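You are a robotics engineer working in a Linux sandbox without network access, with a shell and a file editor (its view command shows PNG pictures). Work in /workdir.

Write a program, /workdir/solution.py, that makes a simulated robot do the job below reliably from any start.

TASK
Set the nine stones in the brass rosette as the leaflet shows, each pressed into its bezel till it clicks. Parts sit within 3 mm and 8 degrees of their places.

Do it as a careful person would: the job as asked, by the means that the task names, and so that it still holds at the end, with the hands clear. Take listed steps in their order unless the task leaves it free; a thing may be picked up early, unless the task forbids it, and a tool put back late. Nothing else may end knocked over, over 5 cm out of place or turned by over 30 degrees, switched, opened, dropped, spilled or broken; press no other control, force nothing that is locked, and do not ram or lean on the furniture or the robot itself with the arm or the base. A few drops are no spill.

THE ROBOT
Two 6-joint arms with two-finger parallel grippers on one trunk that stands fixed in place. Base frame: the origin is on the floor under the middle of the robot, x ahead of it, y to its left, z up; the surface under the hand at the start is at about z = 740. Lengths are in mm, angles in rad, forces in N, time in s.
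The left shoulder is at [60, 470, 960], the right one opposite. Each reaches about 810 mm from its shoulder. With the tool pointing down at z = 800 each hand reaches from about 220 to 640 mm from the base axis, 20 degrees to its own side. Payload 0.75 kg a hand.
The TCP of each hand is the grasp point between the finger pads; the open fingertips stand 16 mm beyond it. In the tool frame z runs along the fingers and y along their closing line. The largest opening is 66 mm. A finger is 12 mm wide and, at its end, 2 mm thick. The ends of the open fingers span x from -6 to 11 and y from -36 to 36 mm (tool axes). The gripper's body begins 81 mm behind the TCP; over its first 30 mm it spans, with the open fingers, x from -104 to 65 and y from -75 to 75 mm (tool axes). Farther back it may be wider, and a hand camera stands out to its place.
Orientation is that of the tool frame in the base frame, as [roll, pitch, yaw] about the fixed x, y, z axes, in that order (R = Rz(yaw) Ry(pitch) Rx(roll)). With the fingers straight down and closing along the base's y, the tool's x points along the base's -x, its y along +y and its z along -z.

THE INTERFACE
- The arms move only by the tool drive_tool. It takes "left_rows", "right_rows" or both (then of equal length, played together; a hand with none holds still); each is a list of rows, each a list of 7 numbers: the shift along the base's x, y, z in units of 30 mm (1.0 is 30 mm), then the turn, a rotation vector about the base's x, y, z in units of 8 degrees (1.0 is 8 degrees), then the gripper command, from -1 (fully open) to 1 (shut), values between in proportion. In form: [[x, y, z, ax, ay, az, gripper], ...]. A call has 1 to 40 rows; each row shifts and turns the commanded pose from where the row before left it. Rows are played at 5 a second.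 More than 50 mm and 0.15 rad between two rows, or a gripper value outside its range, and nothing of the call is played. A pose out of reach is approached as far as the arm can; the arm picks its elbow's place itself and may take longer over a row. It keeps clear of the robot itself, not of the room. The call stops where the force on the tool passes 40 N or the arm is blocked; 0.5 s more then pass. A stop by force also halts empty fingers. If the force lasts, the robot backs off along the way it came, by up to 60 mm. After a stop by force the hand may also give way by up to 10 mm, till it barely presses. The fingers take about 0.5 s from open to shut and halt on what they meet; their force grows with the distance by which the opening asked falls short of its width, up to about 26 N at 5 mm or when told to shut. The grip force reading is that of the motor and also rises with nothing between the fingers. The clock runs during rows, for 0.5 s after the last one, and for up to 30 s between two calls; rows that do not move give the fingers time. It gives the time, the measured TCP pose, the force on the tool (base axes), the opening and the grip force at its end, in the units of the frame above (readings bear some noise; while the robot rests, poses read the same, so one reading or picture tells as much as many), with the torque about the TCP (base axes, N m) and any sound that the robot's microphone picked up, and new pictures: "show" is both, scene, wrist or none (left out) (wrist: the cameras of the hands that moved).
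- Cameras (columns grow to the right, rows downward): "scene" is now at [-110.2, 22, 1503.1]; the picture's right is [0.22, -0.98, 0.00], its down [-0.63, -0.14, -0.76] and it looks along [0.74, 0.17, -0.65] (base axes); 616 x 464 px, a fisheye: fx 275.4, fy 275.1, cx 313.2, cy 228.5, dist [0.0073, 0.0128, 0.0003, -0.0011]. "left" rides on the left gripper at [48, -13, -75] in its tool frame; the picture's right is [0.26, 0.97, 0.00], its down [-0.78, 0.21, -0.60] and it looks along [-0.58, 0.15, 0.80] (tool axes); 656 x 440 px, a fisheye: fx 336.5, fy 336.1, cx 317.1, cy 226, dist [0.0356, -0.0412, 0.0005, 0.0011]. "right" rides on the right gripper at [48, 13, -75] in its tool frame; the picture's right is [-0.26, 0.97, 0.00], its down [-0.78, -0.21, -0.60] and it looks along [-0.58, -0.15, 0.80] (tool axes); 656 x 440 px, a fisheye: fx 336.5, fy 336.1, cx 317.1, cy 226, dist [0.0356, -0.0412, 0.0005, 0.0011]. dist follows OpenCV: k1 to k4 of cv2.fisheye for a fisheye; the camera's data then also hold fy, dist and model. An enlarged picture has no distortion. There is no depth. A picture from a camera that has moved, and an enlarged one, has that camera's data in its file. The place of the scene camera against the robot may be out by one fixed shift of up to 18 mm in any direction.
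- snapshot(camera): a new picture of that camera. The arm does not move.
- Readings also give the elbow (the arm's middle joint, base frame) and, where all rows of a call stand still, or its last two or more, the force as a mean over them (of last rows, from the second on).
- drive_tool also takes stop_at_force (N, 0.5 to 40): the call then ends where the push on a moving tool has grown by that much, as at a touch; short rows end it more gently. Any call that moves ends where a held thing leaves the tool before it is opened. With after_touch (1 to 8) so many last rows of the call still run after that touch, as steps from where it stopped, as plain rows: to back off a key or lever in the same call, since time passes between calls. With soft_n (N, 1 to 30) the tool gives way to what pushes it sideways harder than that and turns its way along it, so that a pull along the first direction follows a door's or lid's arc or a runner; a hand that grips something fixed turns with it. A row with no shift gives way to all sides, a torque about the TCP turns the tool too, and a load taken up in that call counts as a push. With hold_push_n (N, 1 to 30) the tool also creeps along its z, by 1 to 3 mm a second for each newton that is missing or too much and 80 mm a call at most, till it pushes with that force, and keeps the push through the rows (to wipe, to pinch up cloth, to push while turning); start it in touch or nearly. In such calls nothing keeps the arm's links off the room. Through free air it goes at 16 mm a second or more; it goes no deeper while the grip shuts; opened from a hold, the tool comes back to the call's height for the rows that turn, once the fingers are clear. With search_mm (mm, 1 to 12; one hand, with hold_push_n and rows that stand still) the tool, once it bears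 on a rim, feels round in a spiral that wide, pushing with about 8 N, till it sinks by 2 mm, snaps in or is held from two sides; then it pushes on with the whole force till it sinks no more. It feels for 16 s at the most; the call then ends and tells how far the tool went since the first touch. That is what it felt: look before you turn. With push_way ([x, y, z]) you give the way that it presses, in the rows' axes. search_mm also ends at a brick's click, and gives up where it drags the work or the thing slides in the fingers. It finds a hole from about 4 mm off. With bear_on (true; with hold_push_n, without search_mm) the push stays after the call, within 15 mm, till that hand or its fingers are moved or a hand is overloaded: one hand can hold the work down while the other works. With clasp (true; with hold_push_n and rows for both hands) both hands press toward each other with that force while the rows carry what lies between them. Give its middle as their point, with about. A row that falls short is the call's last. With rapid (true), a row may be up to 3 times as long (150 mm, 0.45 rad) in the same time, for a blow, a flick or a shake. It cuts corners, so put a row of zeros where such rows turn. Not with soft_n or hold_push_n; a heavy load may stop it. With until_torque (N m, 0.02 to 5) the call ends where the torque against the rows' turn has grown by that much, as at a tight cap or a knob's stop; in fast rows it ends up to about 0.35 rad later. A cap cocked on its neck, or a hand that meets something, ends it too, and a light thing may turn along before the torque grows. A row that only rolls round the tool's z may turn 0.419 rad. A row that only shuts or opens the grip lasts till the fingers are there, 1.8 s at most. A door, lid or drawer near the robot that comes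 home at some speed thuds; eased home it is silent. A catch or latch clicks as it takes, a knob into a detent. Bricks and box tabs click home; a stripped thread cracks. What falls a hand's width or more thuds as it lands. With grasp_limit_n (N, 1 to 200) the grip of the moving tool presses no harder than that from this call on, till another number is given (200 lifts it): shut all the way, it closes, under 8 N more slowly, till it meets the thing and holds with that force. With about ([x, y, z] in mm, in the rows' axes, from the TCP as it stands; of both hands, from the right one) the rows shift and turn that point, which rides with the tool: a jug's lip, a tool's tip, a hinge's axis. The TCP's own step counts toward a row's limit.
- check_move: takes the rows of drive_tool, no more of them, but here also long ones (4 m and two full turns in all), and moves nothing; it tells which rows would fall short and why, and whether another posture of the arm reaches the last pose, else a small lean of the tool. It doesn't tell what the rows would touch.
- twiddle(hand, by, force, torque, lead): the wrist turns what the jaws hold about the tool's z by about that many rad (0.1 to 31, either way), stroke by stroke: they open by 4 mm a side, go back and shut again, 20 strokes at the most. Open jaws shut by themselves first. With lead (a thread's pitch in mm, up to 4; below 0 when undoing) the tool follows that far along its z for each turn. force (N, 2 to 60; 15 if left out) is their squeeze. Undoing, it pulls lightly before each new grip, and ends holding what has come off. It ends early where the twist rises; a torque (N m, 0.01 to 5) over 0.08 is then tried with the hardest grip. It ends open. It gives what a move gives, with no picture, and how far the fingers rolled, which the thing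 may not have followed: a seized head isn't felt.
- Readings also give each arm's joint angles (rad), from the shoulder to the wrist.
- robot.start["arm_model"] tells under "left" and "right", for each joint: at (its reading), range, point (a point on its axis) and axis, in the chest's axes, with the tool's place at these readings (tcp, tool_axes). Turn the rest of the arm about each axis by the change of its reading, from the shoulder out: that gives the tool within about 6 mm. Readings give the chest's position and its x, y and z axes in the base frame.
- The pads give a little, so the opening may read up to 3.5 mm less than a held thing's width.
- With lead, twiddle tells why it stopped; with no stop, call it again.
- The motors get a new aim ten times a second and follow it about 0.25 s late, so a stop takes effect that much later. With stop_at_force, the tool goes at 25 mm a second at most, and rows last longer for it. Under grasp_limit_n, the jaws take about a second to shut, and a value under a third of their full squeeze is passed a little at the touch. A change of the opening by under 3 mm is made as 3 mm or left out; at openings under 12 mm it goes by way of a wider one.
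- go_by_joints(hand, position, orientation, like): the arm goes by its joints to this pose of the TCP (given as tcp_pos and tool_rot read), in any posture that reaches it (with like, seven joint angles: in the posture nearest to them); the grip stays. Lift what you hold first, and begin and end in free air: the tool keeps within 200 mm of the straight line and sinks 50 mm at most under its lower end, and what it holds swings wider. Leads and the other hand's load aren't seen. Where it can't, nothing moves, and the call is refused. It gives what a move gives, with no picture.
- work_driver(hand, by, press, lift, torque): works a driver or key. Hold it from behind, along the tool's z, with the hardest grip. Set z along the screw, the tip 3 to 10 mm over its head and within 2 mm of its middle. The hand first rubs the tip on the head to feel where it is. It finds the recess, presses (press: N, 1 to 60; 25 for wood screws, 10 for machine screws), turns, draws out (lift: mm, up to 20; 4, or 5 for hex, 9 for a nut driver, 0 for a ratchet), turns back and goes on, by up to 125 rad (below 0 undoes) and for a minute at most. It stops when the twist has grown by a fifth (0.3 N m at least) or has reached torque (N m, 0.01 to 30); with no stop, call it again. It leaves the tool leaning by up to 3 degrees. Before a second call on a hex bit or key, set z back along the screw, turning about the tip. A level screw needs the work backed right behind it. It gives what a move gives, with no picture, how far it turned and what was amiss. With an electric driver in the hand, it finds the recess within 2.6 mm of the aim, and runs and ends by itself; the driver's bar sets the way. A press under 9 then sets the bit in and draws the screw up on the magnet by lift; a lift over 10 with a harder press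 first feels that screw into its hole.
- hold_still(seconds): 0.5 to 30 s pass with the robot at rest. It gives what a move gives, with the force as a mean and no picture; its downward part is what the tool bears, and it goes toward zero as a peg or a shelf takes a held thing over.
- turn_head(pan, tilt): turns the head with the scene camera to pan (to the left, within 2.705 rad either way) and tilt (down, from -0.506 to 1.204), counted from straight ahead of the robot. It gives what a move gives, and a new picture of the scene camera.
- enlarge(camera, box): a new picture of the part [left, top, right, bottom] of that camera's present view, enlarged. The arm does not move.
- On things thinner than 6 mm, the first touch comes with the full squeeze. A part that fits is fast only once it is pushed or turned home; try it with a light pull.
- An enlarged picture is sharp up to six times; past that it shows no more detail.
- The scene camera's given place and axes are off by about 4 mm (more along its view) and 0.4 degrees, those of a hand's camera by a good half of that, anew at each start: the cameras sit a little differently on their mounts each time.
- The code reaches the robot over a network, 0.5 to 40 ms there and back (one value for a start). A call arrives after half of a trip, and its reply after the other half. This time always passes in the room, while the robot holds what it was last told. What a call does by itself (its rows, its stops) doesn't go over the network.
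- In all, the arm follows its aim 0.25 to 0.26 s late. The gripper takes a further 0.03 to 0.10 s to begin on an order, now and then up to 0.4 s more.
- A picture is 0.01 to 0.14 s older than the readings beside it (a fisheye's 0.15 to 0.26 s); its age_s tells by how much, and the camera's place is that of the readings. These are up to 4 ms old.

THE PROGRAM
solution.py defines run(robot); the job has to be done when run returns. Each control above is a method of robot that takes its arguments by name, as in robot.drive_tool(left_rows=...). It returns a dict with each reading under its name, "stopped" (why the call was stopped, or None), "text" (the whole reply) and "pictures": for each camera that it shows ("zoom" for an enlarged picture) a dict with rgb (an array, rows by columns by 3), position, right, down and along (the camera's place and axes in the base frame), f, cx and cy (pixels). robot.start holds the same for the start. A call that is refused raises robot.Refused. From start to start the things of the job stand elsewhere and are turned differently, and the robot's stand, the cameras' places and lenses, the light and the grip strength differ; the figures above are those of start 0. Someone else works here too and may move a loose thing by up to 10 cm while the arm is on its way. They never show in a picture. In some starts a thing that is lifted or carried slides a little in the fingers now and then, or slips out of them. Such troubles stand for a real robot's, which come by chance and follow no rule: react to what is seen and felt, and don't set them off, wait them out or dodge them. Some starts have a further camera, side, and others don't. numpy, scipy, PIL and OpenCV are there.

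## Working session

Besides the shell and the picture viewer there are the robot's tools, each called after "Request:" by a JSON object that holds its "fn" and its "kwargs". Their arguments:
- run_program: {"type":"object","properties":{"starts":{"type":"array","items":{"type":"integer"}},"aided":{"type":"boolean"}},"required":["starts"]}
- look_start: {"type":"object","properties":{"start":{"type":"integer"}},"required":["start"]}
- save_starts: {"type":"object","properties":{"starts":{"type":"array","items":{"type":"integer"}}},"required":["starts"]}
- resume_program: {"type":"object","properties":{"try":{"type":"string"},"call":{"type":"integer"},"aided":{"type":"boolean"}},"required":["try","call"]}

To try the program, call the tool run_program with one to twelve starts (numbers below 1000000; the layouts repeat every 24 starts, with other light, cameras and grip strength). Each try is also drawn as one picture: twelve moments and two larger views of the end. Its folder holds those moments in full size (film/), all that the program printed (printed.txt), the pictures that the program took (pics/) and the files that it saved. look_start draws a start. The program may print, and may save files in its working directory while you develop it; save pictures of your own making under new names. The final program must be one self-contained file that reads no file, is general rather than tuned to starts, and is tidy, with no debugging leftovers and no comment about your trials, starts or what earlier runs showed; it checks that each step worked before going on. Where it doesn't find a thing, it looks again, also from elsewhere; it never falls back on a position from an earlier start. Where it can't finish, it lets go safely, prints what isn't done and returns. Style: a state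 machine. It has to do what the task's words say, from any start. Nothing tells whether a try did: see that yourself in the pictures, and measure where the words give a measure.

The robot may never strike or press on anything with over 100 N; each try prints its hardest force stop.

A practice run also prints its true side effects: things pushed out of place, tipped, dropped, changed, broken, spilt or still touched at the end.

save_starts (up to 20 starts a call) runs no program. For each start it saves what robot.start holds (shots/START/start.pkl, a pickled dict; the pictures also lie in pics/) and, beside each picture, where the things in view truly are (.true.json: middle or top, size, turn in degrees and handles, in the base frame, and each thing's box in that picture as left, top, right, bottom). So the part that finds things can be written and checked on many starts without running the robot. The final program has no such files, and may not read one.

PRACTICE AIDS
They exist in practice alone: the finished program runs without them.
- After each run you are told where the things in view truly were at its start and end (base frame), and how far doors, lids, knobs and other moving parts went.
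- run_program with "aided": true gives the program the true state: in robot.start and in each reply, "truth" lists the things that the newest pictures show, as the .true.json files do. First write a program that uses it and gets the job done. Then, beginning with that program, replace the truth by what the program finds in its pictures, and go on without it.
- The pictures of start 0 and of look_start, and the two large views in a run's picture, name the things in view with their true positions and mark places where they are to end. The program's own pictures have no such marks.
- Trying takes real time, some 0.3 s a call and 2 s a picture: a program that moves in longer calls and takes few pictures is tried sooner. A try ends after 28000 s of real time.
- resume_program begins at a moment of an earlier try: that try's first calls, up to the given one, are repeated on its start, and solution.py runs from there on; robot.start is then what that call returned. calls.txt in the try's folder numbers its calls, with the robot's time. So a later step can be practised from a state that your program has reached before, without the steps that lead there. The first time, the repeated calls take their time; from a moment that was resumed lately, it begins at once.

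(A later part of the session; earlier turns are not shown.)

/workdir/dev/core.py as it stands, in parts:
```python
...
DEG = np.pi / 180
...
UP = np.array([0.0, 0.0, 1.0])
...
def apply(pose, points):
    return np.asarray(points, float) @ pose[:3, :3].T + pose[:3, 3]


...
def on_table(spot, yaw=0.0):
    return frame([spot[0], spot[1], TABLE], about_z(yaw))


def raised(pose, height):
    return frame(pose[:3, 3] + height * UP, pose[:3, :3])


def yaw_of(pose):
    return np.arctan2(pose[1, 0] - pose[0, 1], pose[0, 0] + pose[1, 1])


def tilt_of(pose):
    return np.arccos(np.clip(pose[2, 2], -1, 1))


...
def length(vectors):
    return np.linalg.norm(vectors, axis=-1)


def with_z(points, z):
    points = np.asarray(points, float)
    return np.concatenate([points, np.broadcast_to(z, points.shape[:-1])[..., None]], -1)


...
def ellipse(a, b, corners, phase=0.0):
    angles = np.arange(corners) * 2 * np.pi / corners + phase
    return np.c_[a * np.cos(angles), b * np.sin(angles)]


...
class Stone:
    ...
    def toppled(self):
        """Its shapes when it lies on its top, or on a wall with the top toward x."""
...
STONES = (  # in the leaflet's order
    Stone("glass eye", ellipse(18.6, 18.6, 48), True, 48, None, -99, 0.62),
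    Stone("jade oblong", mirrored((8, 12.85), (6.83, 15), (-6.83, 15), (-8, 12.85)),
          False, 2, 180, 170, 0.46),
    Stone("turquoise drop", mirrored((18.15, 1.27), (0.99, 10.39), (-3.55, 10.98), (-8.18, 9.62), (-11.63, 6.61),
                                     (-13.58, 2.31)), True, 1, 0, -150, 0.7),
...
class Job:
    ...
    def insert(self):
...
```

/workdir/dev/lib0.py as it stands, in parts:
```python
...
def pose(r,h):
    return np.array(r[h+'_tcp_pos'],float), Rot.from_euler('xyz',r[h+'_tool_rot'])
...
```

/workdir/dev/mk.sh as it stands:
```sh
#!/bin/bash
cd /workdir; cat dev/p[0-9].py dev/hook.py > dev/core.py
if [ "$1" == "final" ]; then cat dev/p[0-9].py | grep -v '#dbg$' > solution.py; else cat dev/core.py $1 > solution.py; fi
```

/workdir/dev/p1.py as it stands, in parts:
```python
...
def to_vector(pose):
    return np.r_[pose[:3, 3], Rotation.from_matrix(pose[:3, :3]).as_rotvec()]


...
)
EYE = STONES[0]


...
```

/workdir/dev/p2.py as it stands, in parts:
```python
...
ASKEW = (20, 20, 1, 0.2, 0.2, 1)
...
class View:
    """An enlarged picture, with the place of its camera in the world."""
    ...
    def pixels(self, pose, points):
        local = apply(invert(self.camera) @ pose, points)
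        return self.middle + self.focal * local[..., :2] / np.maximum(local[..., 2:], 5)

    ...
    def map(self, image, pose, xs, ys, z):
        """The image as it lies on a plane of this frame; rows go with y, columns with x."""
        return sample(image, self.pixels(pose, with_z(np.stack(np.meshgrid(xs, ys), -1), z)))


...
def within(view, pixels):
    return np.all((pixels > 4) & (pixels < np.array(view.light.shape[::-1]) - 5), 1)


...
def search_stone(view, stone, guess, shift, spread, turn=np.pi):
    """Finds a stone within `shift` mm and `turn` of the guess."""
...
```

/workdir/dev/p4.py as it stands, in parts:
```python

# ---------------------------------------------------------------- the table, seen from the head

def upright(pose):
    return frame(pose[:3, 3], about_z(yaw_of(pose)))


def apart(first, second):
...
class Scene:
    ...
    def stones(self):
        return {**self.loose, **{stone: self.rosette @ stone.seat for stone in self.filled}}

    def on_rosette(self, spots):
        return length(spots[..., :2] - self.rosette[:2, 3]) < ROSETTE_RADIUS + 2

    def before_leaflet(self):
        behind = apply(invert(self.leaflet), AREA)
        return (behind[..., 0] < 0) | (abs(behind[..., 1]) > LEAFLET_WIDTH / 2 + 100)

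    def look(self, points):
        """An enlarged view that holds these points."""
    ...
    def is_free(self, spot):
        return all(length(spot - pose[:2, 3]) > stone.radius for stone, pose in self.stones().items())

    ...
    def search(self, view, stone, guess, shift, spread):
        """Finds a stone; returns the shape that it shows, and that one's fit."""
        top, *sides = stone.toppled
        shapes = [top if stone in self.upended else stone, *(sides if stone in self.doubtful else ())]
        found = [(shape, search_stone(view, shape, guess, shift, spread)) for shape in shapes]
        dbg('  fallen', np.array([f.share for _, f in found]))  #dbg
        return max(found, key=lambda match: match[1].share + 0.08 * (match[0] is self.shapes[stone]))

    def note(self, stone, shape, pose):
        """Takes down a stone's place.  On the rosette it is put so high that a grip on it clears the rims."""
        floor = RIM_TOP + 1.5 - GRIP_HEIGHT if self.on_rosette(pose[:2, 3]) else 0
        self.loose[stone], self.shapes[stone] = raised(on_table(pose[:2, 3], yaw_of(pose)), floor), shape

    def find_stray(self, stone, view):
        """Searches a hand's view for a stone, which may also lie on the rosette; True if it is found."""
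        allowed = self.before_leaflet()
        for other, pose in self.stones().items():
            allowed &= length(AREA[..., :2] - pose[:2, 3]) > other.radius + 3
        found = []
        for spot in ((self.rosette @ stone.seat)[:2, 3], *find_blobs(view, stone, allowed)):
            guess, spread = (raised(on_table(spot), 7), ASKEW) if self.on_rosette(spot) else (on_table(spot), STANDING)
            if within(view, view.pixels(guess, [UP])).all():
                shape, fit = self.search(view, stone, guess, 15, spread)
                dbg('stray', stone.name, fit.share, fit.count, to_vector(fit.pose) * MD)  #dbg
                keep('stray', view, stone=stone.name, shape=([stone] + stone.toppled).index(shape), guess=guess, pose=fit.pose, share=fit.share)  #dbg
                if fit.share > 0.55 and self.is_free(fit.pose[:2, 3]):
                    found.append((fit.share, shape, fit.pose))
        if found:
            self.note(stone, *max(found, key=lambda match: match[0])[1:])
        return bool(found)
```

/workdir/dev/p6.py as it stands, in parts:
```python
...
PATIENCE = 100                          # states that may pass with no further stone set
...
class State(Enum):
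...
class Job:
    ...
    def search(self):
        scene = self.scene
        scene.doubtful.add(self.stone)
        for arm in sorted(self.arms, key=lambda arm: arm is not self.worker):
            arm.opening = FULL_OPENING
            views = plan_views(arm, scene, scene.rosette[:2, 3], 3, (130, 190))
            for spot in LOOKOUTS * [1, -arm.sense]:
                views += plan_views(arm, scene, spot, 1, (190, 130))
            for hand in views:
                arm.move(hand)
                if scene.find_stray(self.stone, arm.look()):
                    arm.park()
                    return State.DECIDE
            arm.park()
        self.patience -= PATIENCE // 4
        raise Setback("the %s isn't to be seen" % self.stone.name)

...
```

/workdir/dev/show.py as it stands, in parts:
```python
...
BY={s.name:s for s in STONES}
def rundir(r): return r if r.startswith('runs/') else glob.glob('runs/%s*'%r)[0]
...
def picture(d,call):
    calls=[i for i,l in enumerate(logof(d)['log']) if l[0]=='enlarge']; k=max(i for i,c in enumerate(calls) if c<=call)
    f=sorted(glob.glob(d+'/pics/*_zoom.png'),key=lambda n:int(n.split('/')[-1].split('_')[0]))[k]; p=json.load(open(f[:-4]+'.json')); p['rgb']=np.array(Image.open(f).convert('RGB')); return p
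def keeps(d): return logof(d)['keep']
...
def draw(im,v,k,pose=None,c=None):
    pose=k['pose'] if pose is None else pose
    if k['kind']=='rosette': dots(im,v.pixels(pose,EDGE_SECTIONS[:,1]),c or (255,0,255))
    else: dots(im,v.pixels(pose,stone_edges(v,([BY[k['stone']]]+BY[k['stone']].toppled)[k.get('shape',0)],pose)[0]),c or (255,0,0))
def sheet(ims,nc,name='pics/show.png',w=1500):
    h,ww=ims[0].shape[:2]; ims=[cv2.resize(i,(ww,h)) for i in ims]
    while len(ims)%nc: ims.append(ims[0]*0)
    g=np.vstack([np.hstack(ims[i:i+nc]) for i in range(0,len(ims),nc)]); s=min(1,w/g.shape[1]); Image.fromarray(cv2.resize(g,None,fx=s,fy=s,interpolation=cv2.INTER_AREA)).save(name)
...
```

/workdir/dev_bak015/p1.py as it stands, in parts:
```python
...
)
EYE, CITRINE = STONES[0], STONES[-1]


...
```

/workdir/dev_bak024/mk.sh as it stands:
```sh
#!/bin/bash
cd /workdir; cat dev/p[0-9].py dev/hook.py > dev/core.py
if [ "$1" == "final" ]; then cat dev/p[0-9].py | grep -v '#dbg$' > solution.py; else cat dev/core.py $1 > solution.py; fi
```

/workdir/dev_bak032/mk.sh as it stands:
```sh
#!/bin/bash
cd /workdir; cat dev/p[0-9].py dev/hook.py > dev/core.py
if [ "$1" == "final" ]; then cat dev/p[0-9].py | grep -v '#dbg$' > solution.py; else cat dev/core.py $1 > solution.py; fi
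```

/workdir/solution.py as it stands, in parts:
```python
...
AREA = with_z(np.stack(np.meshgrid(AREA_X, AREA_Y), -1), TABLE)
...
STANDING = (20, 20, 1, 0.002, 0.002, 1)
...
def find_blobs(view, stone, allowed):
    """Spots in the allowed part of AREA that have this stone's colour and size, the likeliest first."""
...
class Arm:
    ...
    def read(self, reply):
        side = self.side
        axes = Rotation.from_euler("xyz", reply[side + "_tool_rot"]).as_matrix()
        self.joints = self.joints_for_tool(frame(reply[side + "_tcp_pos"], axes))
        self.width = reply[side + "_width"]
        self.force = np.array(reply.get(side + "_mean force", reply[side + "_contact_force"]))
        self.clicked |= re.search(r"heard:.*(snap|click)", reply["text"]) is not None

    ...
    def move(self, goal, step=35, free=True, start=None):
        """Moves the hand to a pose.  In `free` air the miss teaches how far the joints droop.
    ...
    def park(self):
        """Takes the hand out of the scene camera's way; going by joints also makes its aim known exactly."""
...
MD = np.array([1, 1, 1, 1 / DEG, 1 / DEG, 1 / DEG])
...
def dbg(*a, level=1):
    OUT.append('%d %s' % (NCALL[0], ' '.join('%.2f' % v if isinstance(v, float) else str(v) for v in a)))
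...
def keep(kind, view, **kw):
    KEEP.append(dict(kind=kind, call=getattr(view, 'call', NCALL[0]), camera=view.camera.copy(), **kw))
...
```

```bash
cd /workdir && grep -n "SETBACK.*stopped" runs/034_start33/dbg.txt | cut -c1-400; awk '$1>=1133 && $1<=1146' runs/034_start33/dbg.txt | cut -c1-220 | head -30; echo ...; awk '$1>=1212 && $1<=1290' runs/034_start33/dbg.txt | grep -v creep | cut -c1-220 | head -70
```

```text
1179:1148 SETBACK the right arm was stopped: stopped in row 4 (right hand): the held thing left the tool; the commanded pose is now the measured one
1315:1287 SETBACK the right arm was stopped: stopped in row 18 (right hand): the held thing left the tool; the commanded pose is now the measured one
1133 == DECIDE amethyst trapeze
1133 == SHIFT amethyst trapeze
1133 shift right 12.00 [330.   0.]
1133 take right risk 0.17 width 31.57 q [ 0.78  0.71  1.53 -0.14  0.67 -2.83]
1136   stone 0.67 151 [-0.63 -0.04 -2.88 -3.94 -1.75  2.57] 5
1138   stone 0.70 158 [-0.68  0.8  -1.7  -2.54  0.73 -1.36] 5
1139    creep 18.5 way [-0.6   0.48 -3.5 ] off [ 3.72 -0.59] F [0.7 1.1 1.5]
1140    creep 14.5 way [-0.83  0.53 -3.5 ] off [ 2.88 -0.58] F [0.8 0.4 1.8]
1141    creep 11.0 way [-0.79  0.52 -3.5 ] off [ 1.39 -0.68] F [0.7 0.5 1.1]
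1142    creep 6.7 way [-0.08  0.61 -3.5 ] off [ 1.23 -0.6 ] F [ 0.7 -0.6  2. ]
1143    creep 5.1 way [-0.48  0.54 -2.23] off [1.15 0.22] F [1.9 0.2 0.9]
1144    creep 2.7 way [-0.61 -0.2  -1.69] off [0.06 0.47] F [0.1 0.7 1.5]
1145    creep 1.7 way [-0.03 -0.42 -1.5 ] off [-0.2   0.43] F [1.1 0.4 2.4]
1146    creep -0.7 way [ 0.   -0.39 -1.5 ] off [0.16 0.46] F [0.1 0.8 2.5]
1146 at grip [ 0.2  -0.45  0.73] [0.1 0.8 2.5]
...
1212   fallen [0.86 0.59 0.51 0.56 0.66]
1212 scene amethyst trapeze 0.86 [ 304.92   78.44  740.     -0.66    0.15 -162.24]
1212 == DECIDE amethyst trapeze
1212 == PICK amethyst trapeze
1212 take right risk 0.04 width 20.16 q [ 1.16  1.18  0.59 -0.06  1.36  2.42]
1214   fallen [0.92 0.53 0.45 0.41 0.42]
1214   stone 0.92 300 [ 0.91 -0.27 -0.64  0.03 -0.01  0.16] 0
1214 learn right before [ 0.91 -0.27 -1.74  0.03 -0.01  0.16] after [ 0.77 -0.28 -1.63  0.02 -0.01  0.16]
1216   stone 0.83 269 [-0.81 -0.53 -0.43 -0.05 -0.02 -0.13] 0
1223 at grip [0.67 0.14 0.24] [0.9 2.4 1.3]
1224 gripped 18.90 of 20.16 [1.4  3.47 5.37]
1225   first 0.72 [ 0.61  0.76  0.41 -0.03 -0.03  0.01]
1227   held 0.72 [-0.01  0.01 -0.   -0.02 -0.03 -0.1 ] 18.90
1227 == INSERT amethyst trapeze
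1230   held 0.78 [-0.01 -0.09  0.01 -0.02 -0.03  0.14] 18.90
1230   rosette 0.88 130 [-0.29 -0.17  0.14 -0.09 -0.14 -0.08]
1230 learn right before [-0.29 -0.17  0.14 -0.09 -0.14 -0.08] after [-0.24 -0.14  0.13 -0.08 -0.15 -0.08]
1238   held 0.77 [ 0.01 -0.02  0.01 -0.02 -0.02  0.01] 18.90
1238   rosette 0.92 131 [ 0.21  0.17 -0.04 -0.03 -0.03  0.06]
1242 OFFSET [ 0.28 -0.6   6.57 -0.41  0.01 -0.07] overhang 0.60 [1.  1.2 1.3]
1245 BLIND [ 0.29 -0.47  3.95 -0.48 -0.21 -0.1 ] overhang 0.52 [-2.2 -3.7  6.8]
1247   rosette 0.80 109 [ 0.01 -0.18  0.12 -0.03 -0.02 -0.02]
1247 OFFSET [ 0.41 -0.32  3.83 -0.45 -0.22 -0.08] overhang 0.51 [-2.69 -2.86  6.39]
1256   held 0.66 [-0.65 -0.42 -0.    0.   -0.02  0.19] 18.90
1256 SETBACK the amethyst trapeze has slid in the fingers
1256 == RECOVER amethyst trapeze
1263 down [-0.8   0.05 -4.73] [-0.7  0.5  5.3]
1267 == SURVEY amethyst trapeze
1269 scene rosette 0.98 [ 418.76 -130.41  739.96    0.      0.      1.4 ]
1270   fallen [0.86 0.59 0.52 0.6  0.64]
1270 scene amethyst trapeze 0.86 [ 305.6    78.24  740.01   -0.66    0.19 -162.52]
1270 == DECIDE amethyst trapeze
1270 == PICK amethyst trapeze
1270 take right risk 0.06 width 27.70 q [ 1.17  1.17  0.62 -0.06  1.34 -1.93]
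1272   fallen [0.81 0.53 0.53 0.6  0.49]
1272   stone 0.81 278 [ 0.73 -0.43 -0.25 -0.01  0.02 -0.11] 0
1272 learn right before [ 0.73 -0.43 -1.35 -0.01  0.02 -0.11] after [ 0.6  -0.45 -1.38  0.01  0.   -0.11]
1274   stone 0.79 244 [ 0.2   0.   -0.27 -0.02 -0.01 -0.13] 0
1282 at grip [0.35 0.26 1.19] [1.4 3.5 1.6]
1283 gripped 26.10 of 27.70 [-1.82 -4.44  0.56]
1284   first 0.75 [-0.18  0.32  0.29 -0.01  0.   -0.24]
1286   held 0.79 [ 0.01  0.02 -0.01 -0.01  0.02 -0.11] 26.10
1286 == INSERT amethyst trapeze
1287 TEXT ['stopped in row 18 (right hand): the held thing left the tool; the commanded pose is now the measured one']
1287 SETBACK the right arm was stopped: stopped in row 18 (right hand): the held thing left the tool; the commanded pose is now the measured one
1287 == RECOVER amethyst trapeze
```

```bash
cd /workdir && awk '$1>=1440 && $1<=1462' runs/034_start35/dbg.txt | grep -v creep | cut -c1-200 | head -40; python3 dev/show.py 034_start35 1444 1446 1451 1457 1463 1499
```

```text
1442 == SURVEY citrine triangle
1444   fallen [0.46 0.51]
1444 scene citrine triangle 0.46 [537.14 147.49 739.98  -0.13   0.02 -17.42]
1444 == DECIDE citrine triangle
1444 == SEARCH citrine triangle
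1446   fallen [0.36 0.42]
1446 stray citrine triangle 0.36 109 [392.86  87.47 747.25 -12.41  -9.    53.88]
1446   fallen [0.4  0.47]
1446 stray citrine triangle 0.40 88 [533.07 153.28 740.13  -0.    -0.01  27.98]
1446   fallen [0.33 0.44]
1446 stray citrine triangle 0.44 114 [383.75 220.82 746.57  -2.85  -1.24  76.77]
1448   fallen [0.5  0.34]
1448 stray citrine triangle 0.50 135 [383.16 101.02 744.99  12.08 -10.98 -15.9 ]
1448   fallen [0.57 0.51]
1448 stray citrine triangle 0.57 97 [508.68 133.35 747.11  -5.34   4.51   6.35]
1448   fallen [0.3  0.58]
1448 stray citrine triangle 0.58 97 [494.76 126.17 747.39 -13.37   4.14 -51.14]
1448   fallen [0.54 0.57]
1448 stray citrine triangle 0.54 111 [368.99 199.63 746.94  -1.62   4.46  49.05]
1449 == DECIDE citrine triangle
1449 == SHIFT citrine triangle
1449 shift left 12.00 [555. 255.]
1449 take left risk 0.31 width 27.87 q [0.57 0.89 1.17 0.25 1.03 1.97]
1451   stone 0.51 120 [ 7.52 14.16  0.65  1.45  4.1  -4.74] 2
1451 SETBACK the citrine triangle doesn't lie as it seemed to
1451 == RECOVER citrine triangle
1454 == SURVEY citrine triangle
1455 == DECIDE citrine triangle
1455 == SHIFT citrine triangle
1455 shift left 25.00 [555. 255.]
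1455 take left risk 0.15 width 30.16 q [ 0.5   0.84  1.32  0.52  0.79 -1.18]
1457   stone 0.47 119 [  9.88 -24.43  -2.02  -5.65  -3.82 -19.59] 2
1457 SETBACK the citrine triangle doesn't lie as it seemed to
1457 == RECOVER citrine triangle
1460 == SURVEY citrine triangle
1461 == DECIDE citrine triangle
1461 == SHIFT citrine triangle
1461 shift left 35.00 [555. 255.]
1461 take left risk 0.03 width 17.00 q [ 0.85  0.87  1.34 -0.77  0.84  1.69]
```

View /workdir/pics/show.png

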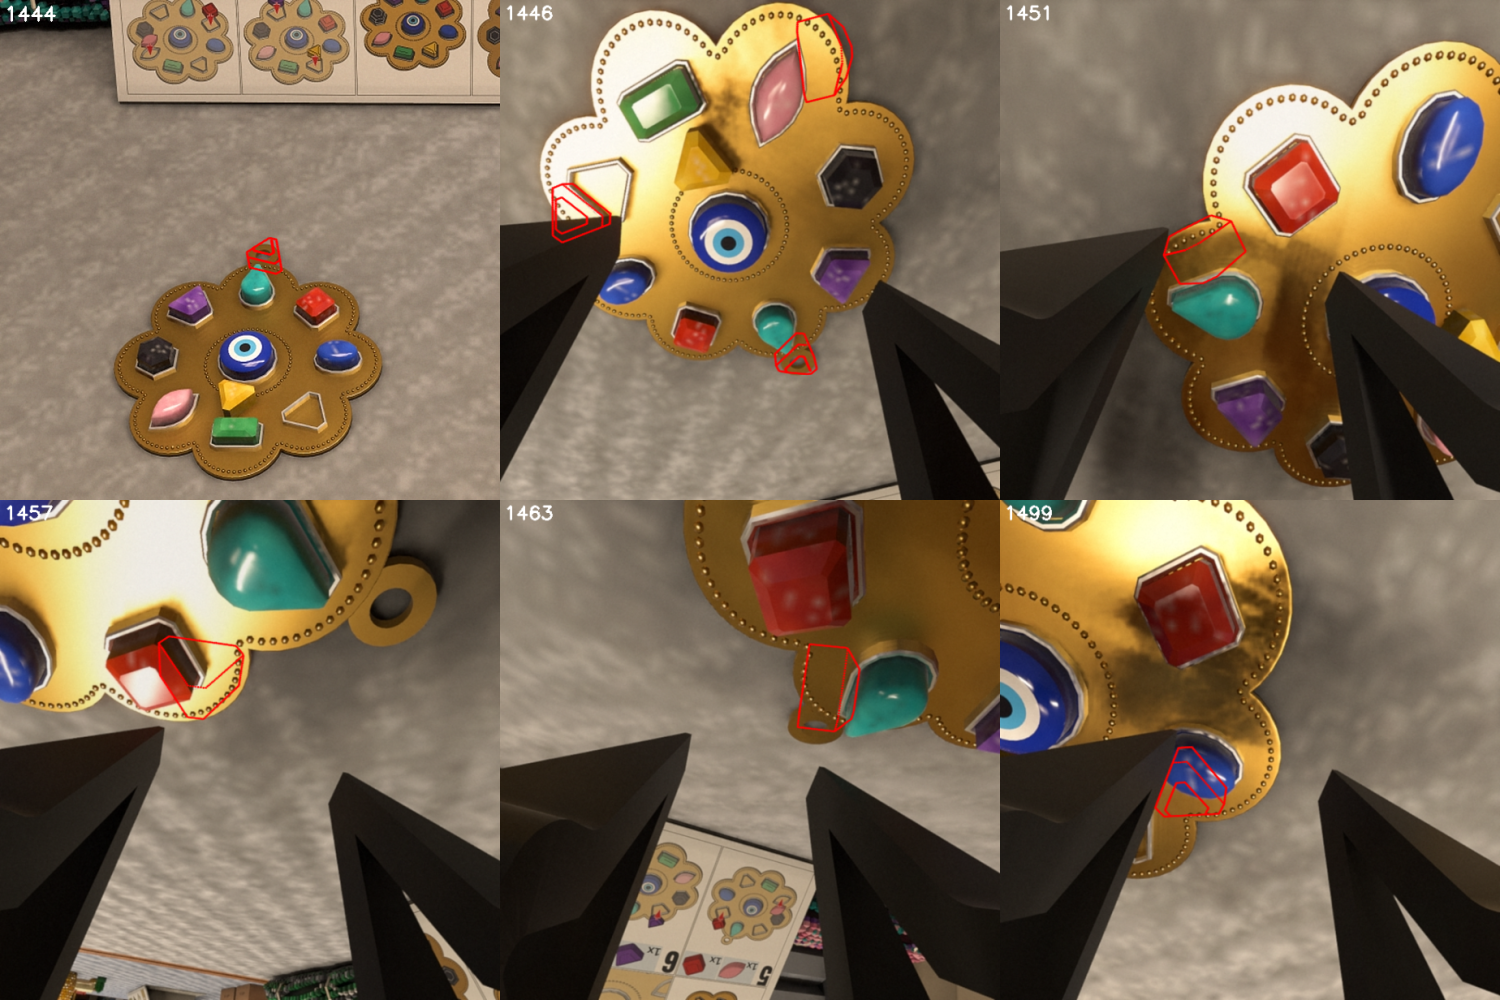

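```bash
cd /workdir && dev/mk.sh && cat > dev/gs.py <<'EOF'
import sys,time; sys.path.insert(0,'dev')
from show import *
d=rundir(sys.argv[1]); K=keeps(d); ims=[]
for c in map(int,sys.argv[2:]):
    k=[k for k in K if k['call']==c and k['kind']=='stray'][0]
    ros=[r for r in K if r['kind']=='rosette' and r['call']<c][-1]['pose']; ros=on_table(ros[:2,3],yaw_of(ros))
    p=picture(d,c); v=View(p,k['camera']); st=BY[k['stone']]; filled=STONES[:STONES.index(st)]
    spots=apply(ros,with_z(np.r_[ellipse(38,38,8),ellipse(75,75,8,np.pi/8),ellipse(90,90,8)],0))[:,:2]
    t=time.time(); res=[]
    for s in spots:
        g=raised(on_table(s),7)
        if not within(v,v.pixels(g,[UP])).all(): continue
        for i,sh in enumerate([st]+st.toppled[1:]):
            f=search_stone(v,sh,g,15,ASKEW)
            free=all(length(f.pose[:2,3]-(ros@o.seat)[:2,3])>o.radius for o in filled)
            res.append((f.share,f.count,i,free,f.pose))
    res.sort(key=lambda r:-r[0]); print(c,'t %.1f'%(time.time()-t))
    for r in res[:6]: print('  %.2f'%r[0],r[1:4],r[4][:3,3],'%.0f'%(tilt_of(r[4])/DEG))
    im=p['rgb'].copy(); r=[r for r in res if r[3]][0]; draw(im,v,dict(kind='s',stone=st.name,shape=r[2]+(r[2]>0),pose=r[4])); ims.append(im)
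sheet(ims,3)
EOF
grep -n "stray citrine" runs/034_start35/dbg.txt | cut -d: -f2 | cut -d' ' -f1 | uniq | tr '\n' ' '; python3 dev/gs.py 034_start35 1446 1448
```

```text
1446 1448 1494 1496 1543 1545 1571 1573 1576 1605 1607 1617 1619 1446 t 12.0
  0.91 (251, 0, True) [397.35 156.4  746.34] 2
  0.56 (148, 0, False) [484.52  98.85 747.48] 5
  0.56 (113, 1, True) [390.63 174.79 746.91] 22
  0.56 (127, 1, True) [396.04 162.13 747.93] 7
  0.53 (77, 1, True) [526.68 154.07 747.02] 9
  0.53 (81, 1, False) [486.47 111.42 747.14] 12
1448 t 12.0
  0.68 (139, 0, True) [394.04 153.38 748.81] 4
  0.68 (143, 0, True) [395.02 153.82 748.41] 2
  0.63 (112, 0, True) [419.53 217.78 747.73] 12
  0.61 (113, 1, True) [407.6  162.74 748.06] 4
  0.61 (104, 0, True) [465.95 183.32 748.38] 6
  0.61 (89, 1, False) [398.97 208.53 747.05] 13
```

```bash
cd /workdir && python3 - <<'EOF'
import re
p='dev/p1.py'; s=open(p).read()
s=s.replace("EYE = STONES[0]\n","EYE, CITRINE = STONES[0], STONES[-1]\n")
open(p,'w').write(s)

p='dev/p4.py'; s=open(p).read()
old=s[s.index("    def find_stray(self, stone, view):"):]
new='''    def find_strays(self, stone, view):
        """Searches a hand's view for a stone, which may also lie on the rosette; gives (shape, fit) for each match."""
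        allowed = self.before_leaflet()
        for other, pose in self.stones().items():
            allowed &= length(AREA[..., :2] - pose[:2, 3]) > other.radius + 3
        spots = [(self.rosette @ stone.seat)[:2, 3], *find_blobs(view, stone, allowed)]
        if stone is CITRINE:    # its colour doesn't stand out from the brass
            spots += list(apply(self.rosette, with_z(BETWEEN_BEZELS, 0))[:, :2])
        found = []
        for spot in spots:
            guess, spread = (raised(on_table(spot), 7), ASKEW) if self.on_rosette(spot) else (on_table(spot), STANDING)
            if within(view, view.pixels(guess, [UP])).all():
                shape, fit = self.search(view, stone, guess, 15, spread)
                dbg('stray', stone.name, fit.share, fit.count, to_vector(fit.pose) * MD)  #dbg
                keep('stray', view, stone=stone.name, shape=([stone] + stone.toppled).index(shape), guess=guess, pose=fit.pose, share=fit.share)  #dbg
                if fit.share > 0.55 and self.is_free(fit.pose[:2, 3]):
                    found.append((shape, fit))
        return found
'''
s=s.replace(old,new)
s=s.replace('''# ---------------------------------------------------------------- the table, seen from the head

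''','''# ---------------------------------------------------------------- the table, seen from the head

BETWEEN_BEZELS = np.r_[ellipse(38, 38, 8), ellipse(75, 75, 8, np.pi / 8)]


''')
open(p,'w').write(s)

p='dev/p6.py'; s=open(p).read()
old=s[s.index("            for hand in views:\n                arm.move(hand)\n                if scene.find_stray"):s.index("        self.patience -= PATIENCE // 4")]
new='''            found = []
            for hand in views:
                arm.move(hand)
                found += scene.find_strays(self.stone, arm.look())
                if any(fit.share > 0.7 for _, fit in found):
                    break
            arm.park()
            if found:
                shape, fit = max(found, key=lambda match: match[1].share)
                scene.note(self.stone, shape, fit.pose)
                return State.DECIDE
'''
s=s.replace(old,new)
open(p,'w').write(s)
EOF
cat dev/e4.py; cat dev/lint.py; dev/mk.sh final && python3 dev/lint.py; wc -l solution.py
```

```text
class Dropper(Job):
    dropped = set()
    def insert(self):
        arm, stone = self.worker, self.stone
        if stone in self.dropped: return super().insert()
        self.dropped.add(stone)
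        rng = np.random.default_rng(int(abs(self.robot.start['left_tcp_pos'][0]) * 10) + len(self.dropped))
        seat = self.scene.rosette @ stone.seat @ turned(seat_turn(arm, self.scene.rosette, stone, self.load.pose)[1])
        goal = raised(seat, CARRY - SEAT_FLOOR) @ invert(self.load.pose)
        way = arm.hand[:3, 3] - goal[:3, 3]; way[2] = 0
        back = rng.choice([rng.uniform(0, 6), rng.uniform(6, 70), rng.uniform(6, 70)])
        goal[:3, 3] += way / length(way) * back
        arm.clicked = False
        arm.move(goal, step=25)
        o = arm.opening
        arm.set_opening(arm.width + 12); arm.set_opening(0)
        dbg('DROPPED', stone.name, back, (arm.hand @ self.load.pose)[:3, 3], arm.width)
        raise Setback('dropped the %s %.0f before its seat' % (stone.name, back))

def experiment(robot):
    Dropper(robot).run()
import ast,re,sys,collections
src=open('solution.py').read(); t=ast.parse(src)
for i,l in enumerate(src.split('\n'),1):
    if len(l)>120 or l!=l.rstrip(): print('long',i,len(l),l[:150])
names=collections.Counter(); attrs=collections.Counter()
for n in ast.walk(t):
    if isinstance(n,ast.Name) and isinstance(n.ctx,ast.Load): names[n.id]+=1
    if isinstance(n,ast.Attribute) and isinstance(n.ctx,ast.Load): attrs[n.attr]+=1
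defined=set()
for n in ast.walk(t):
    if isinstance(n,(ast.FunctionDef,ast.ClassDef)):
        defined.add(n.name)
        if not names[n.name] and not attrs[n.name] and not n.name.startswith('__'): print('unused def',n.name)
    if isinstance(n,ast.Attribute) and isinstance(n.ctx,ast.Store) and not attrs[n.attr]: print('unused attr',n.attr)
    if isinstance(n,ast.Name) and isinstance(n.ctx,ast.Store): defined.add(n.id)
    if isinstance(n,ast.arg): defined.add(n.arg)
    if isinstance(n,ast.ExceptHandler): defined.add(n.name)
    if isinstance(n,(ast.Import,ast.ImportFrom)):
        for a in n.names:
            defined.add(a.asname or a.name)
            if not names[a.asname or a.name]: print('unused import',a.name)
    if isinstance(n,ast.FunctionDef):
        loads={m.id for m in ast.walk(n) if isinstance(m,ast.Name) and isinstance(m.ctx,ast.Load)}
        st={m.id for m in ast.walk(n) if isinstance(m,ast.Name) and isinstance(m.ctx,ast.Store)}|{a.arg for a in n.args.args}
        if st-loads-{'_','self'}: print('unused local',n.name,st-loads-{'_','self'})
for n in t.body:
    if isinstance(n,ast.Assign):
        for m in ast.walk(n.targets[0]):
            if isinstance(m,ast.Name) and not names[m.id]: print('unused const',m.id)
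import builtins
print('undefined',{k for k in names if k not in defined and not hasattr(builtins,k)})
for m in re.finditer(r'\n{4,}|[^\n]\n\n?# -----',src): print('blank lines at',src[:m.start()].count('\n'))
print(src.count('\n'),'lines')
undefined set()
1686 lines
1686 solution.py
```

```bash
cd /workdir && dev/mk.sh && mkdir -p dev_bak035 && cp dev/p[0-9].py dev_bak035/ && tail -5 solution.py && cat dev/stats.py | head -40
```

```text
    try: (globals().get('experiment') or _main)(Rec(robot))
    except Exception: print(traceback.format_exc()[-900:]); dbg(traceback.format_exc())
    finally:
        dbg('cpu', time.process_time() - t0)
        pickle.dump(dict(log=LOG, trace=TRACE, keep=KEEP), open('log.pkl', 'wb')); open('dbg.txt', 'w').write('\n'.join(OUT) + '\n')
import sys,glob,re,collections,numpy as np
np.set_printoptions(precision=2,suppress=True,linewidth=160)
S=collections.defaultdict(list)
num=lambda l:[float(x) for x in re.findall(r'-?\d+\.?\d*',l)]
for pre in sys.argv[1:]:
  for d in sorted(glob.glob(f'runs/{pre}*')):
    L=open(d+'/dbg.txt').read().split('\n'); st=collections.Counter(); tag=d[5:]; cur=''; off=0; pf=[]
    for l in L:
        w=l.split()
        if len(w)<2: continue
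        at=f'{tag}:{w[0]}'
        if w[1]=='==':
            st[w[2]]+=1; cur=' '.join(w[3:])
            if off: S['offsets/insert'].append((off,at)); off=0
            if pf: S['click force'].append((pf[0],at)); pf=[]
        if w[1]=='OFFSET': off+=1
        if w[1]=='press' and l.endswith('True'): pf.append(float(w[2]))
        if w[1]=='press': S['press Fz'].append((num(l)[7],at))
        if w[1] in('stone','first','held','rosette','follow'): S[w[1]].append((float(w[2]),at))
        if w[1]=='fingers': S['fingers'].append((float(w[3]),at))
        if w[1]=='scene' : S['scene '+('rosette' if w[2]=='rosette' else 'stone')].append((num(l)[1],at))
        if w[1]=='touch': S['touch'].append((num(l)[3],at))
        if w[1]=='at': S['grip miss'].append((np.linalg.norm(num(l)[1:3]),at)); S['grip dz'].append((num(l)[3],at))
        if w[1]=='down': S['down dz'].append((num(l)[3],at))
        if w[1]=='gripped' and 'of' in w: S['width-'].append((float(w[2])-float(w[4]),at))
        if w[1]=='cpu': cpu=w[2]
    print(tag,dict(st),'cpu',cpu)
for k,v in S.items():
    v.sort(); a=np.array([x for x,_ in v]); print('%-15s n=%d'%(k,len(a)),np.percentile(a,[0,1,5,50,95,99,100]),v[0][1],v[-1][1])
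```

Request:
{"fn": "run_program", "kwargs": {"starts": [40,41,57,58,59,60,61,62]}}

```text
start 40: the program ran to its end; ended at 875 s after 855 calls; force stops 0; side effects: none; picture: runs/035_start40/film.png
truly, at the start (base frame, mm): turquoise drop stone middle [358.0, 7.0, 748.0], turned -37.0 degrees; carnelian square stone middle [494.0, -324.0, 749.0], turned -146.0 degrees; lapis oval stone middle [570.0, -193.0, 749.0], turned -153.0 degrees; citrine triangle stone middle [542.0, 214.0, 749.0], turned 10.0 degrees; jade oblong stone middle [522.0, 87.0, 749.0], turned 80.0 degrees; rose quartz marquise stone middle [667.0, -262.0, 749.0], turned -176.0 degrees; onyx hexagon stone middle [371.0, -52.0, 749.0], turned 137.0 degrees; amethyst trapeze stone middle [619.0, -349.0, 748.0], turned -122.0 degrees; glass eye cabochon middle [486.0, 158.0, 749.0], turned 153.0 degrees; brass rosette middle [520.0, -60.0, 745.0], turned -90.0 degrees
truly, at the end (base frame, mm): turquoise drop stone middle [579.0, -60.0, 754.0], turned -91.0 degrees; carnelian square stone middle [557.0, -107.0, 754.0], turned -90.0 degrees; lapis oval stone middle [511.0, -126.0, 754.0], turned -90.0 degrees; citrine triangle stone middle [465.0, -105.0, 754.0], turned -90.0 degrees; jade oblong stone middle [445.0, -60.0, 754.0], turned 90.0 degrees; rose quartz marquise stone middle [464.0, -13.0, 754.0], turned -90.0 degrees; onyx hexagon stone middle [511.0, 6.0, 754.0], turned 150.0 degrees; amethyst trapeze stone middle [559.0, -12.0, 754.0], turned -90.0 degrees; glass eye cabochon middle [511.0, -60.0, 754.0], turned 102.0 degrees
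All nine stones have clicked in.
The rosette lies 1 mm from where it lay at first.

start 41: the program ran to its end; ended at 1630 s after 871 calls; force stops 0; side effects: none; picture: runs/035_start41/film.png
truly, at the start (base frame, mm): turquoise drop stone middle [439.0, 233.0, 748.0], turned -154.0 degrees; carnelian square stone middle [576.0, -234.0, 749.0], turned 141.0 degrees; lapis oval stone middle [643.0, -219.0, 749.0], turned -128.0 degrees; citrine triangle stone middle [411.0, 167.0, 749.0], turned 89.0 degrees; jade oblong stone middle [529.0, 247.0, 749.0], turned -34.0 degrees; rose quartz marquise stone middle [587.0, 147.0, 749.0], turned 80.0 degrees; onyx hexagon stone middle [357.0, 295.0, 749.0], turned 8.0 degrees; amethyst trapeze stone middle [522.0, -177.0, 748.0], turned 72.0 degrees; glass eye cabochon middle [332.0, 24.0, 749.0], turned -120.0 degrees; brass rosette middle [520.0, -10.0, 745.0], turned -90.0 degrees
truly, at the end (base frame, mm): turquoise drop stone middle [579.0, -11.0, 754.0], turned -90.0 degrees; carnelian square stone middle [576.0, -234.0, 749.0], turned 141.0 degrees; lapis oval stone middle [643.0, -219.0, 749.0], turned -128.0 degrees; citrine triangle stone middle [411.0, 167.0, 749.0], turned 89.0 degrees; jade oblong stone middle [445.0, -11.0, 754.0], turned -90.0 degrees; rose quartz marquise stone middle [587.0, 147.0, 749.0], turned 80.0 degrees; onyx hexagon stone middle [166.0, 48.0, 749.0], turned -16.0 degrees; amethyst trapeze stone middle [522.0, -177.0, 748.0], turned 72.0 degrees; glass eye cabochon middle [511.0, -11.0, 754.0], turned -138.0 degrees
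Setback: the onyx hexagon isn't where it was
Setback: the onyx hexagon isn't where it was
Setback: neither hand can take the onyx hexagon
Setback: the onyx hexagon isn't where it was
Setback: the onyx hexagon isn't where it was
Setback: neither hand can take the onyx hexagon
Setback: the onyx hexagon isn't where it was
Setback: neither hand can take the onyx hexagon
Setback: the onyx hexagon isn't where it was
Setback: the onyx hexagon isn't where it was
Setback: neither hand can take the onyx hexagon
Setback: the onyx hexagon isn't where it was
Setback: the onyx hexagon isn't where it was
Setback: neither hand can take the onyx hexagon
Setback: neither hand can take the onyx hexagon
Setback: neither hand can take the onyx hexagon
Not set: onyx hexagon, lapis oval, rose quartz marquise, carnelian square, amethyst trapeze, citrine triangle.
The rosette lies 1 mm from where it lay at first.

start 57: the program ran to its end; ended at 873 s after 829 calls; force stops 0; side effects: none; picture: runs/035_start57/film.png
truly, at the start (base frame, mm): turquoise drop stone middle [488.0, 131.0, 748.0], turned -154.0 degrees; carnelian square stone middle [589.0, -287.0, 749.0], turned -111.0 degrees; lapis oval stone middle [283.0, -176.0, 749.0], turned -21.0 degrees; citrine triangle stone middle [252.0, 27.0, 749.0], turned 82.0 degrees; jade oblong stone middle [350.0, 36.0, 749.0], turned -54.0 degrees; rose quartz marquise stone middle [367.0, -117.0, 749.0], turned -3.0 degrees; onyx hexagon stone middle [543.0, 263.0, 749.0], turned 87.0 degrees; amethyst trapeze stone middle [348.0, -283.0, 748.0], turned 130.0 degrees; glass eye cabochon middle [675.0, 184.0, 749.0], turned -9.0 degrees; brass rosette middle [520.0, -60.0, 745.0], turned -90.0 degrees
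truly, at the end (base frame, mm): turquoise drop stone middle [579.0, -61.0, 754.0], turned -92.0 degrees; carnelian square stone middle [557.0, -107.0, 754.0], turned -91.0 degrees; lapis oval stone middle [510.0, -126.0, 754.0], turned 90.0 degrees; citrine triangle stone middle [464.0, -108.0, 754.0], turned 150.0 degrees; jade oblong stone middle [444.0, -59.0, 754.0], turned -90.0 degrees; rose quartz marquise stone middle [464.0, -13.0, 754.0], turned -91.0 degrees; onyx hexagon stone middle [511.0, 6.0, 754.0], turned 88.0 degrees; amethyst trapeze stone middle [559.0, -12.0, 754.0], turned -91.0 degrees; glass eye cabochon middle [510.0, -60.0, 754.0], turned -57.0 degrees
Setback: the onyx hexagon isn't where it was
All nine stones have clicked in.
The rosette lies 0 mm from where it lay at first.

start 58: the program ran to its end; ended at 897 s after 849 calls; force stops 0; side effects: none; picture: runs/035_start58/film.png
truly, at the start (base frame, mm): turquoise drop stone middle [349.0, -40.0, 748.0], turned -120.0 degrees; carnelian square stone middle [611.0, -141.0, 749.0], turned -23.0 degrees; lapis oval stone middle [397.0, -176.0, 749.0], turned 121.0 degrees; citrine triangle stone middle [625.0, 306.0, 749.0], turned -120.0 degrees; jade oblong stone middle [676.0, 166.0, 749.0], turned -133.0 degrees; rose quartz marquise stone middle [330.0, 60.0, 749.0], turned 33.0 degrees; onyx hexagon stone middle [356.0, 128.0, 749.0], turned 98.0 degrees; amethyst trapeze stone middle [502.0, -189.0, 748.0], turned -45.0 degrees; glass eye cabochon middle [456.0, 292.0, 749.0], turned -8.0 degrees; brass rosette middle [520.0, 40.0, 745.0], turned -90.0 degrees
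truly, at the end (base frame, mm): turquoise drop stone middle [579.0, 40.0, 754.0], turned -90.0 degrees; carnelian square stone middle [558.0, -7.0, 754.0], turned 90.0 degrees; lapis oval stone middle [511.0, -26.0, 754.0], turned 89.0 degrees; citrine triangle stone middle [465.0, -9.0, 754.0], turned 150.0 degrees; jade oblong stone middle [445.0, 40.0, 754.0], turned 90.0 degrees; rose quartz marquise stone middle [464.0, 87.0, 754.0], turned 91.0 degrees; onyx hexagon stone middle [511.0, 106.0, 754.0], turned 30.0 degrees; amethyst trapeze stone middle [559.0, 88.0, 754.0], turned -90.0 degrees; glass eye cabochon middle [511.0, 40.0, 754.0], turned -20.0 degrees
All nine stones have clicked in.
The rosette lies 1 mm from where it lay at first.

start 59: the program ran to its end; ended at 867 s after 837 calls; force stops 0; side effects: none; picture: runs/035_start59/film.png
truly, at the start (base frame, mm): turquoise drop stone middle [414.0, 275.0, 748.0], turned -147.0 degrees; carnelian square stone middle [367.0, -126.0, 749.0], turned -158.0 degrees; lapis oval stone middle [291.0, 6.0, 749.0], turned -160.0 degrees; citrine triangle stone middle [414.0, 345.0, 749.0], turned 11.0 degrees; jade oblong stone middle [500.0, -105.0, 749.0], turned 159.0 degrees; rose quartz marquise stone middle [573.0, -219.0, 749.0], turned 32.0 degrees; onyx hexagon stone middle [342.0, 82.0, 749.0], turned -62.0 degrees; amethyst trapeze stone middle [477.0, 200.0, 748.0], turned -82.0 degrees; glass eye cabochon middle [586.0, 240.0, 749.0], turned 116.0 degrees; brass rosette middle [520.0, 40.0, 745.0], turned -90.0 degrees
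truly, at the end (base frame, mm): turquoise drop stone middle [579.0, 40.0, 754.0], turned -90.0 degrees; carnelian square stone middle [557.0, -7.0, 754.0], turned -90.0 degrees; lapis oval stone middle [511.0, -26.0, 754.0], turned 89.0 degrees; citrine triangle stone middle [462.0, -6.0, 754.0], turned 31.0 degrees; jade oblong stone middle [444.0, 40.0, 754.0], turned 90.0 degrees; rose quartz marquise stone middle [464.0, 86.0, 754.0], turned 91.0 degrees; onyx hexagon stone middle [510.0, 106.0, 754.0], turned -90.0 degrees; amethyst trapeze stone middle [558.0, 88.0, 754.0], turned -90.0 degrees; glass eye cabochon middle [510.0, 40.0, 754.0], turned 103.0 degrees
All nine stones have clicked in.
The rosette lies 0 mm from where it lay at first.

start 60: the program ran to its end; ended at 1033 s after 941 calls; force stops 0; side effects: none; picture: runs/035_start60/film.png
truly, at the start (base frame, mm): turquoise drop stone middle [595.0, 81.0, 748.0], turned 161.0 degrees; carnelian square stone middle [459.0, -269.0, 749.0], turned 69.0 degrees; lapis oval stone middle [337.0, -153.0, 749.0], turned 80.0 degrees; jade oblong stone middle [369.0, 102.0, 749.0], turned 108.0 degrees; rose quartz marquise stone middle [505.0, -201.0, 749.0], turned -166.0 degrees; onyx hexagon stone middle [511.0, 203.0, 749.0], turned -127.0 degrees; glass eye cabochon middle [502.0, 318.0, 749.0], turned 85.0 degrees; brass rosette middle [520.0, -60.0, 745.0], turned -90.0 degrees
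truly, at the end (base frame, mm): turquoise drop stone middle [578.0, -59.0, 754.0], turned -91.0 degrees; carnelian square stone middle [557.0, -106.0, 754.0], turned 91.0 degrees; lapis oval stone middle [510.0, -126.0, 754.0], turned -90.0 degrees; citrine triangle stone middle [462.0, -106.0, 754.0], turned 31.0 degrees; jade oblong stone middle [444.0, -60.0, 754.0], turned 91.0 degrees; rose quartz marquise stone middle [463.0, -13.0, 754.0], turned -89.0 degrees; onyx hexagon stone middle [509.0, 6.0, 754.0], turned -149.0 degrees; amethyst trapeze stone middle [558.0, -11.0, 754.0], turned -89.0 degrees; glass eye cabochon middle [510.0, -60.0, 754.0], turned 31.0 degrees
Setback: the onyx hexagon isn't where it was
All nine stones have clicked in.
The rosette lies 1 mm from where it lay at first.

start 61: the program ran to its end; ended at 1072 s after 1032 calls; force stops 0; side effects: none; picture: runs/035_start61/film.png
truly, at the start (base frame, mm): turquoise drop stone middle [559.0, 162.0, 748.0], turned -148.0 degrees; carnelian square stone middle [435.0, -317.0, 749.0], turned 22.0 degrees; lapis oval stone middle [405.0, -251.0, 749.0], turned -102.0 degrees; citrine triangle stone middle [416.0, 65.0, 749.0], turned 90.0 degrees; jade oblong stone middle [290.0, -8.0, 749.0], turned 71.0 degrees; rose quartz marquise stone middle [279.0, -237.0, 749.0], turned 23.0 degrees; onyx hexagon stone middle [371.0, 197.0, 749.0], turned -155.0 degrees; amethyst trapeze stone middle [521.0, -312.0, 748.0], turned 110.0 degrees; glass eye cabochon middle [546.0, 102.0, 749.0], turned 24.0 degrees; brass rosette middle [520.0, -110.0, 745.0], turned -90.0 degrees
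truly, at the end (base frame, mm): turquoise drop stone middle [580.0, -111.0, 754.0], turned -91.0 degrees; carnelian square stone middle [558.0, -157.0, 754.0], turned 90.0 degrees; lapis oval stone middle [511.0, -176.0, 754.0], turned -91.0 degrees; citrine triangle stone middle [466.0, -155.0, 754.0], turned -90.0 degrees; jade oblong stone middle [445.0, -109.0, 754.0], turned 89.0 degrees; rose quartz marquise stone middle [465.0, -63.0, 754.0], turned 90.0 degrees; onyx hexagon stone middle [512.0, -44.0, 754.0], turned 149.0 degrees; amethyst trapeze stone middle [560.0, -62.0, 754.0], turned -90.0 degrees; glass eye cabochon middle [511.0, -110.0, 754.0], turned -17.0 degrees
Setback: the carnelian square has slid in the fingers
Setback: the citrine triangle has slid in the fingers
All nine stones have clicked in.
The rosette lies 1 mm from where it lay at first.

start 62: the program ran to its end; ended at 916 s after 878 calls; force stops 0; side effects: none; picture: runs/035_start62/film.png
truly, at the start (base frame, mm): turquoise drop stone middle [418.0, 226.0, 748.0], turned -15.0 degrees; carnelian square stone middle [553.0, -241.0, 749.0], turned 30.0 degrees; lapis oval stone middle [371.0, -176.0, 749.0], turned 97.0 degrees; citrine triangle stone middle [669.0, 75.0, 749.0], turned -133.0 degrees; jade oblong stone middle [479.0, 153.0, 749.0], turned -41.0 degrees; rose quartz marquise stone middle [493.0, -235.0, 749.0], turned -109.0 degrees; onyx hexagon stone middle [432.0, 74.0, 749.0], turned 125.0 degrees; amethyst trapeze stone middle [378.0, -295.0, 748.0], turned -101.0 degrees; glass eye cabochon middle [588.0, 210.0, 749.0], turned 90.0 degrees; brass rosette middle [520.0, -60.0, 745.0], turned -90.0 degrees
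truly, at the end (base frame, mm): turquoise drop stone middle [578.0, -59.0, 754.0], turned -90.0 degrees; carnelian square stone middle [557.0, -105.0, 754.0], turned 0.0 degrees; lapis oval stone middle [511.0, -125.0, 754.0], turned 91.0 degrees; citrine triangle stone middle [464.0, -108.0, 754.0], turned 150.0 degrees; jade oblong stone middle [444.0, -60.0, 754.0], turned -90.0 degrees; rose quartz marquise stone middle [463.0, -13.0, 754.0], turned -90.0 degrees; onyx hexagon stone middle [510.0, 7.0, 754.0], turned 90.0 degrees; amethyst trapeze stone middle [558.0, -11.0, 754.0], turned -90.0 degrees; glass eye cabochon middle [510.0, -59.0, 754.0], turned 34.0 degrees
Setback: the amethyst trapeze doesn't lie as it seemed to
All nine stones have clicked in.
The rosette lies 1 mm from where it lay at first.
```

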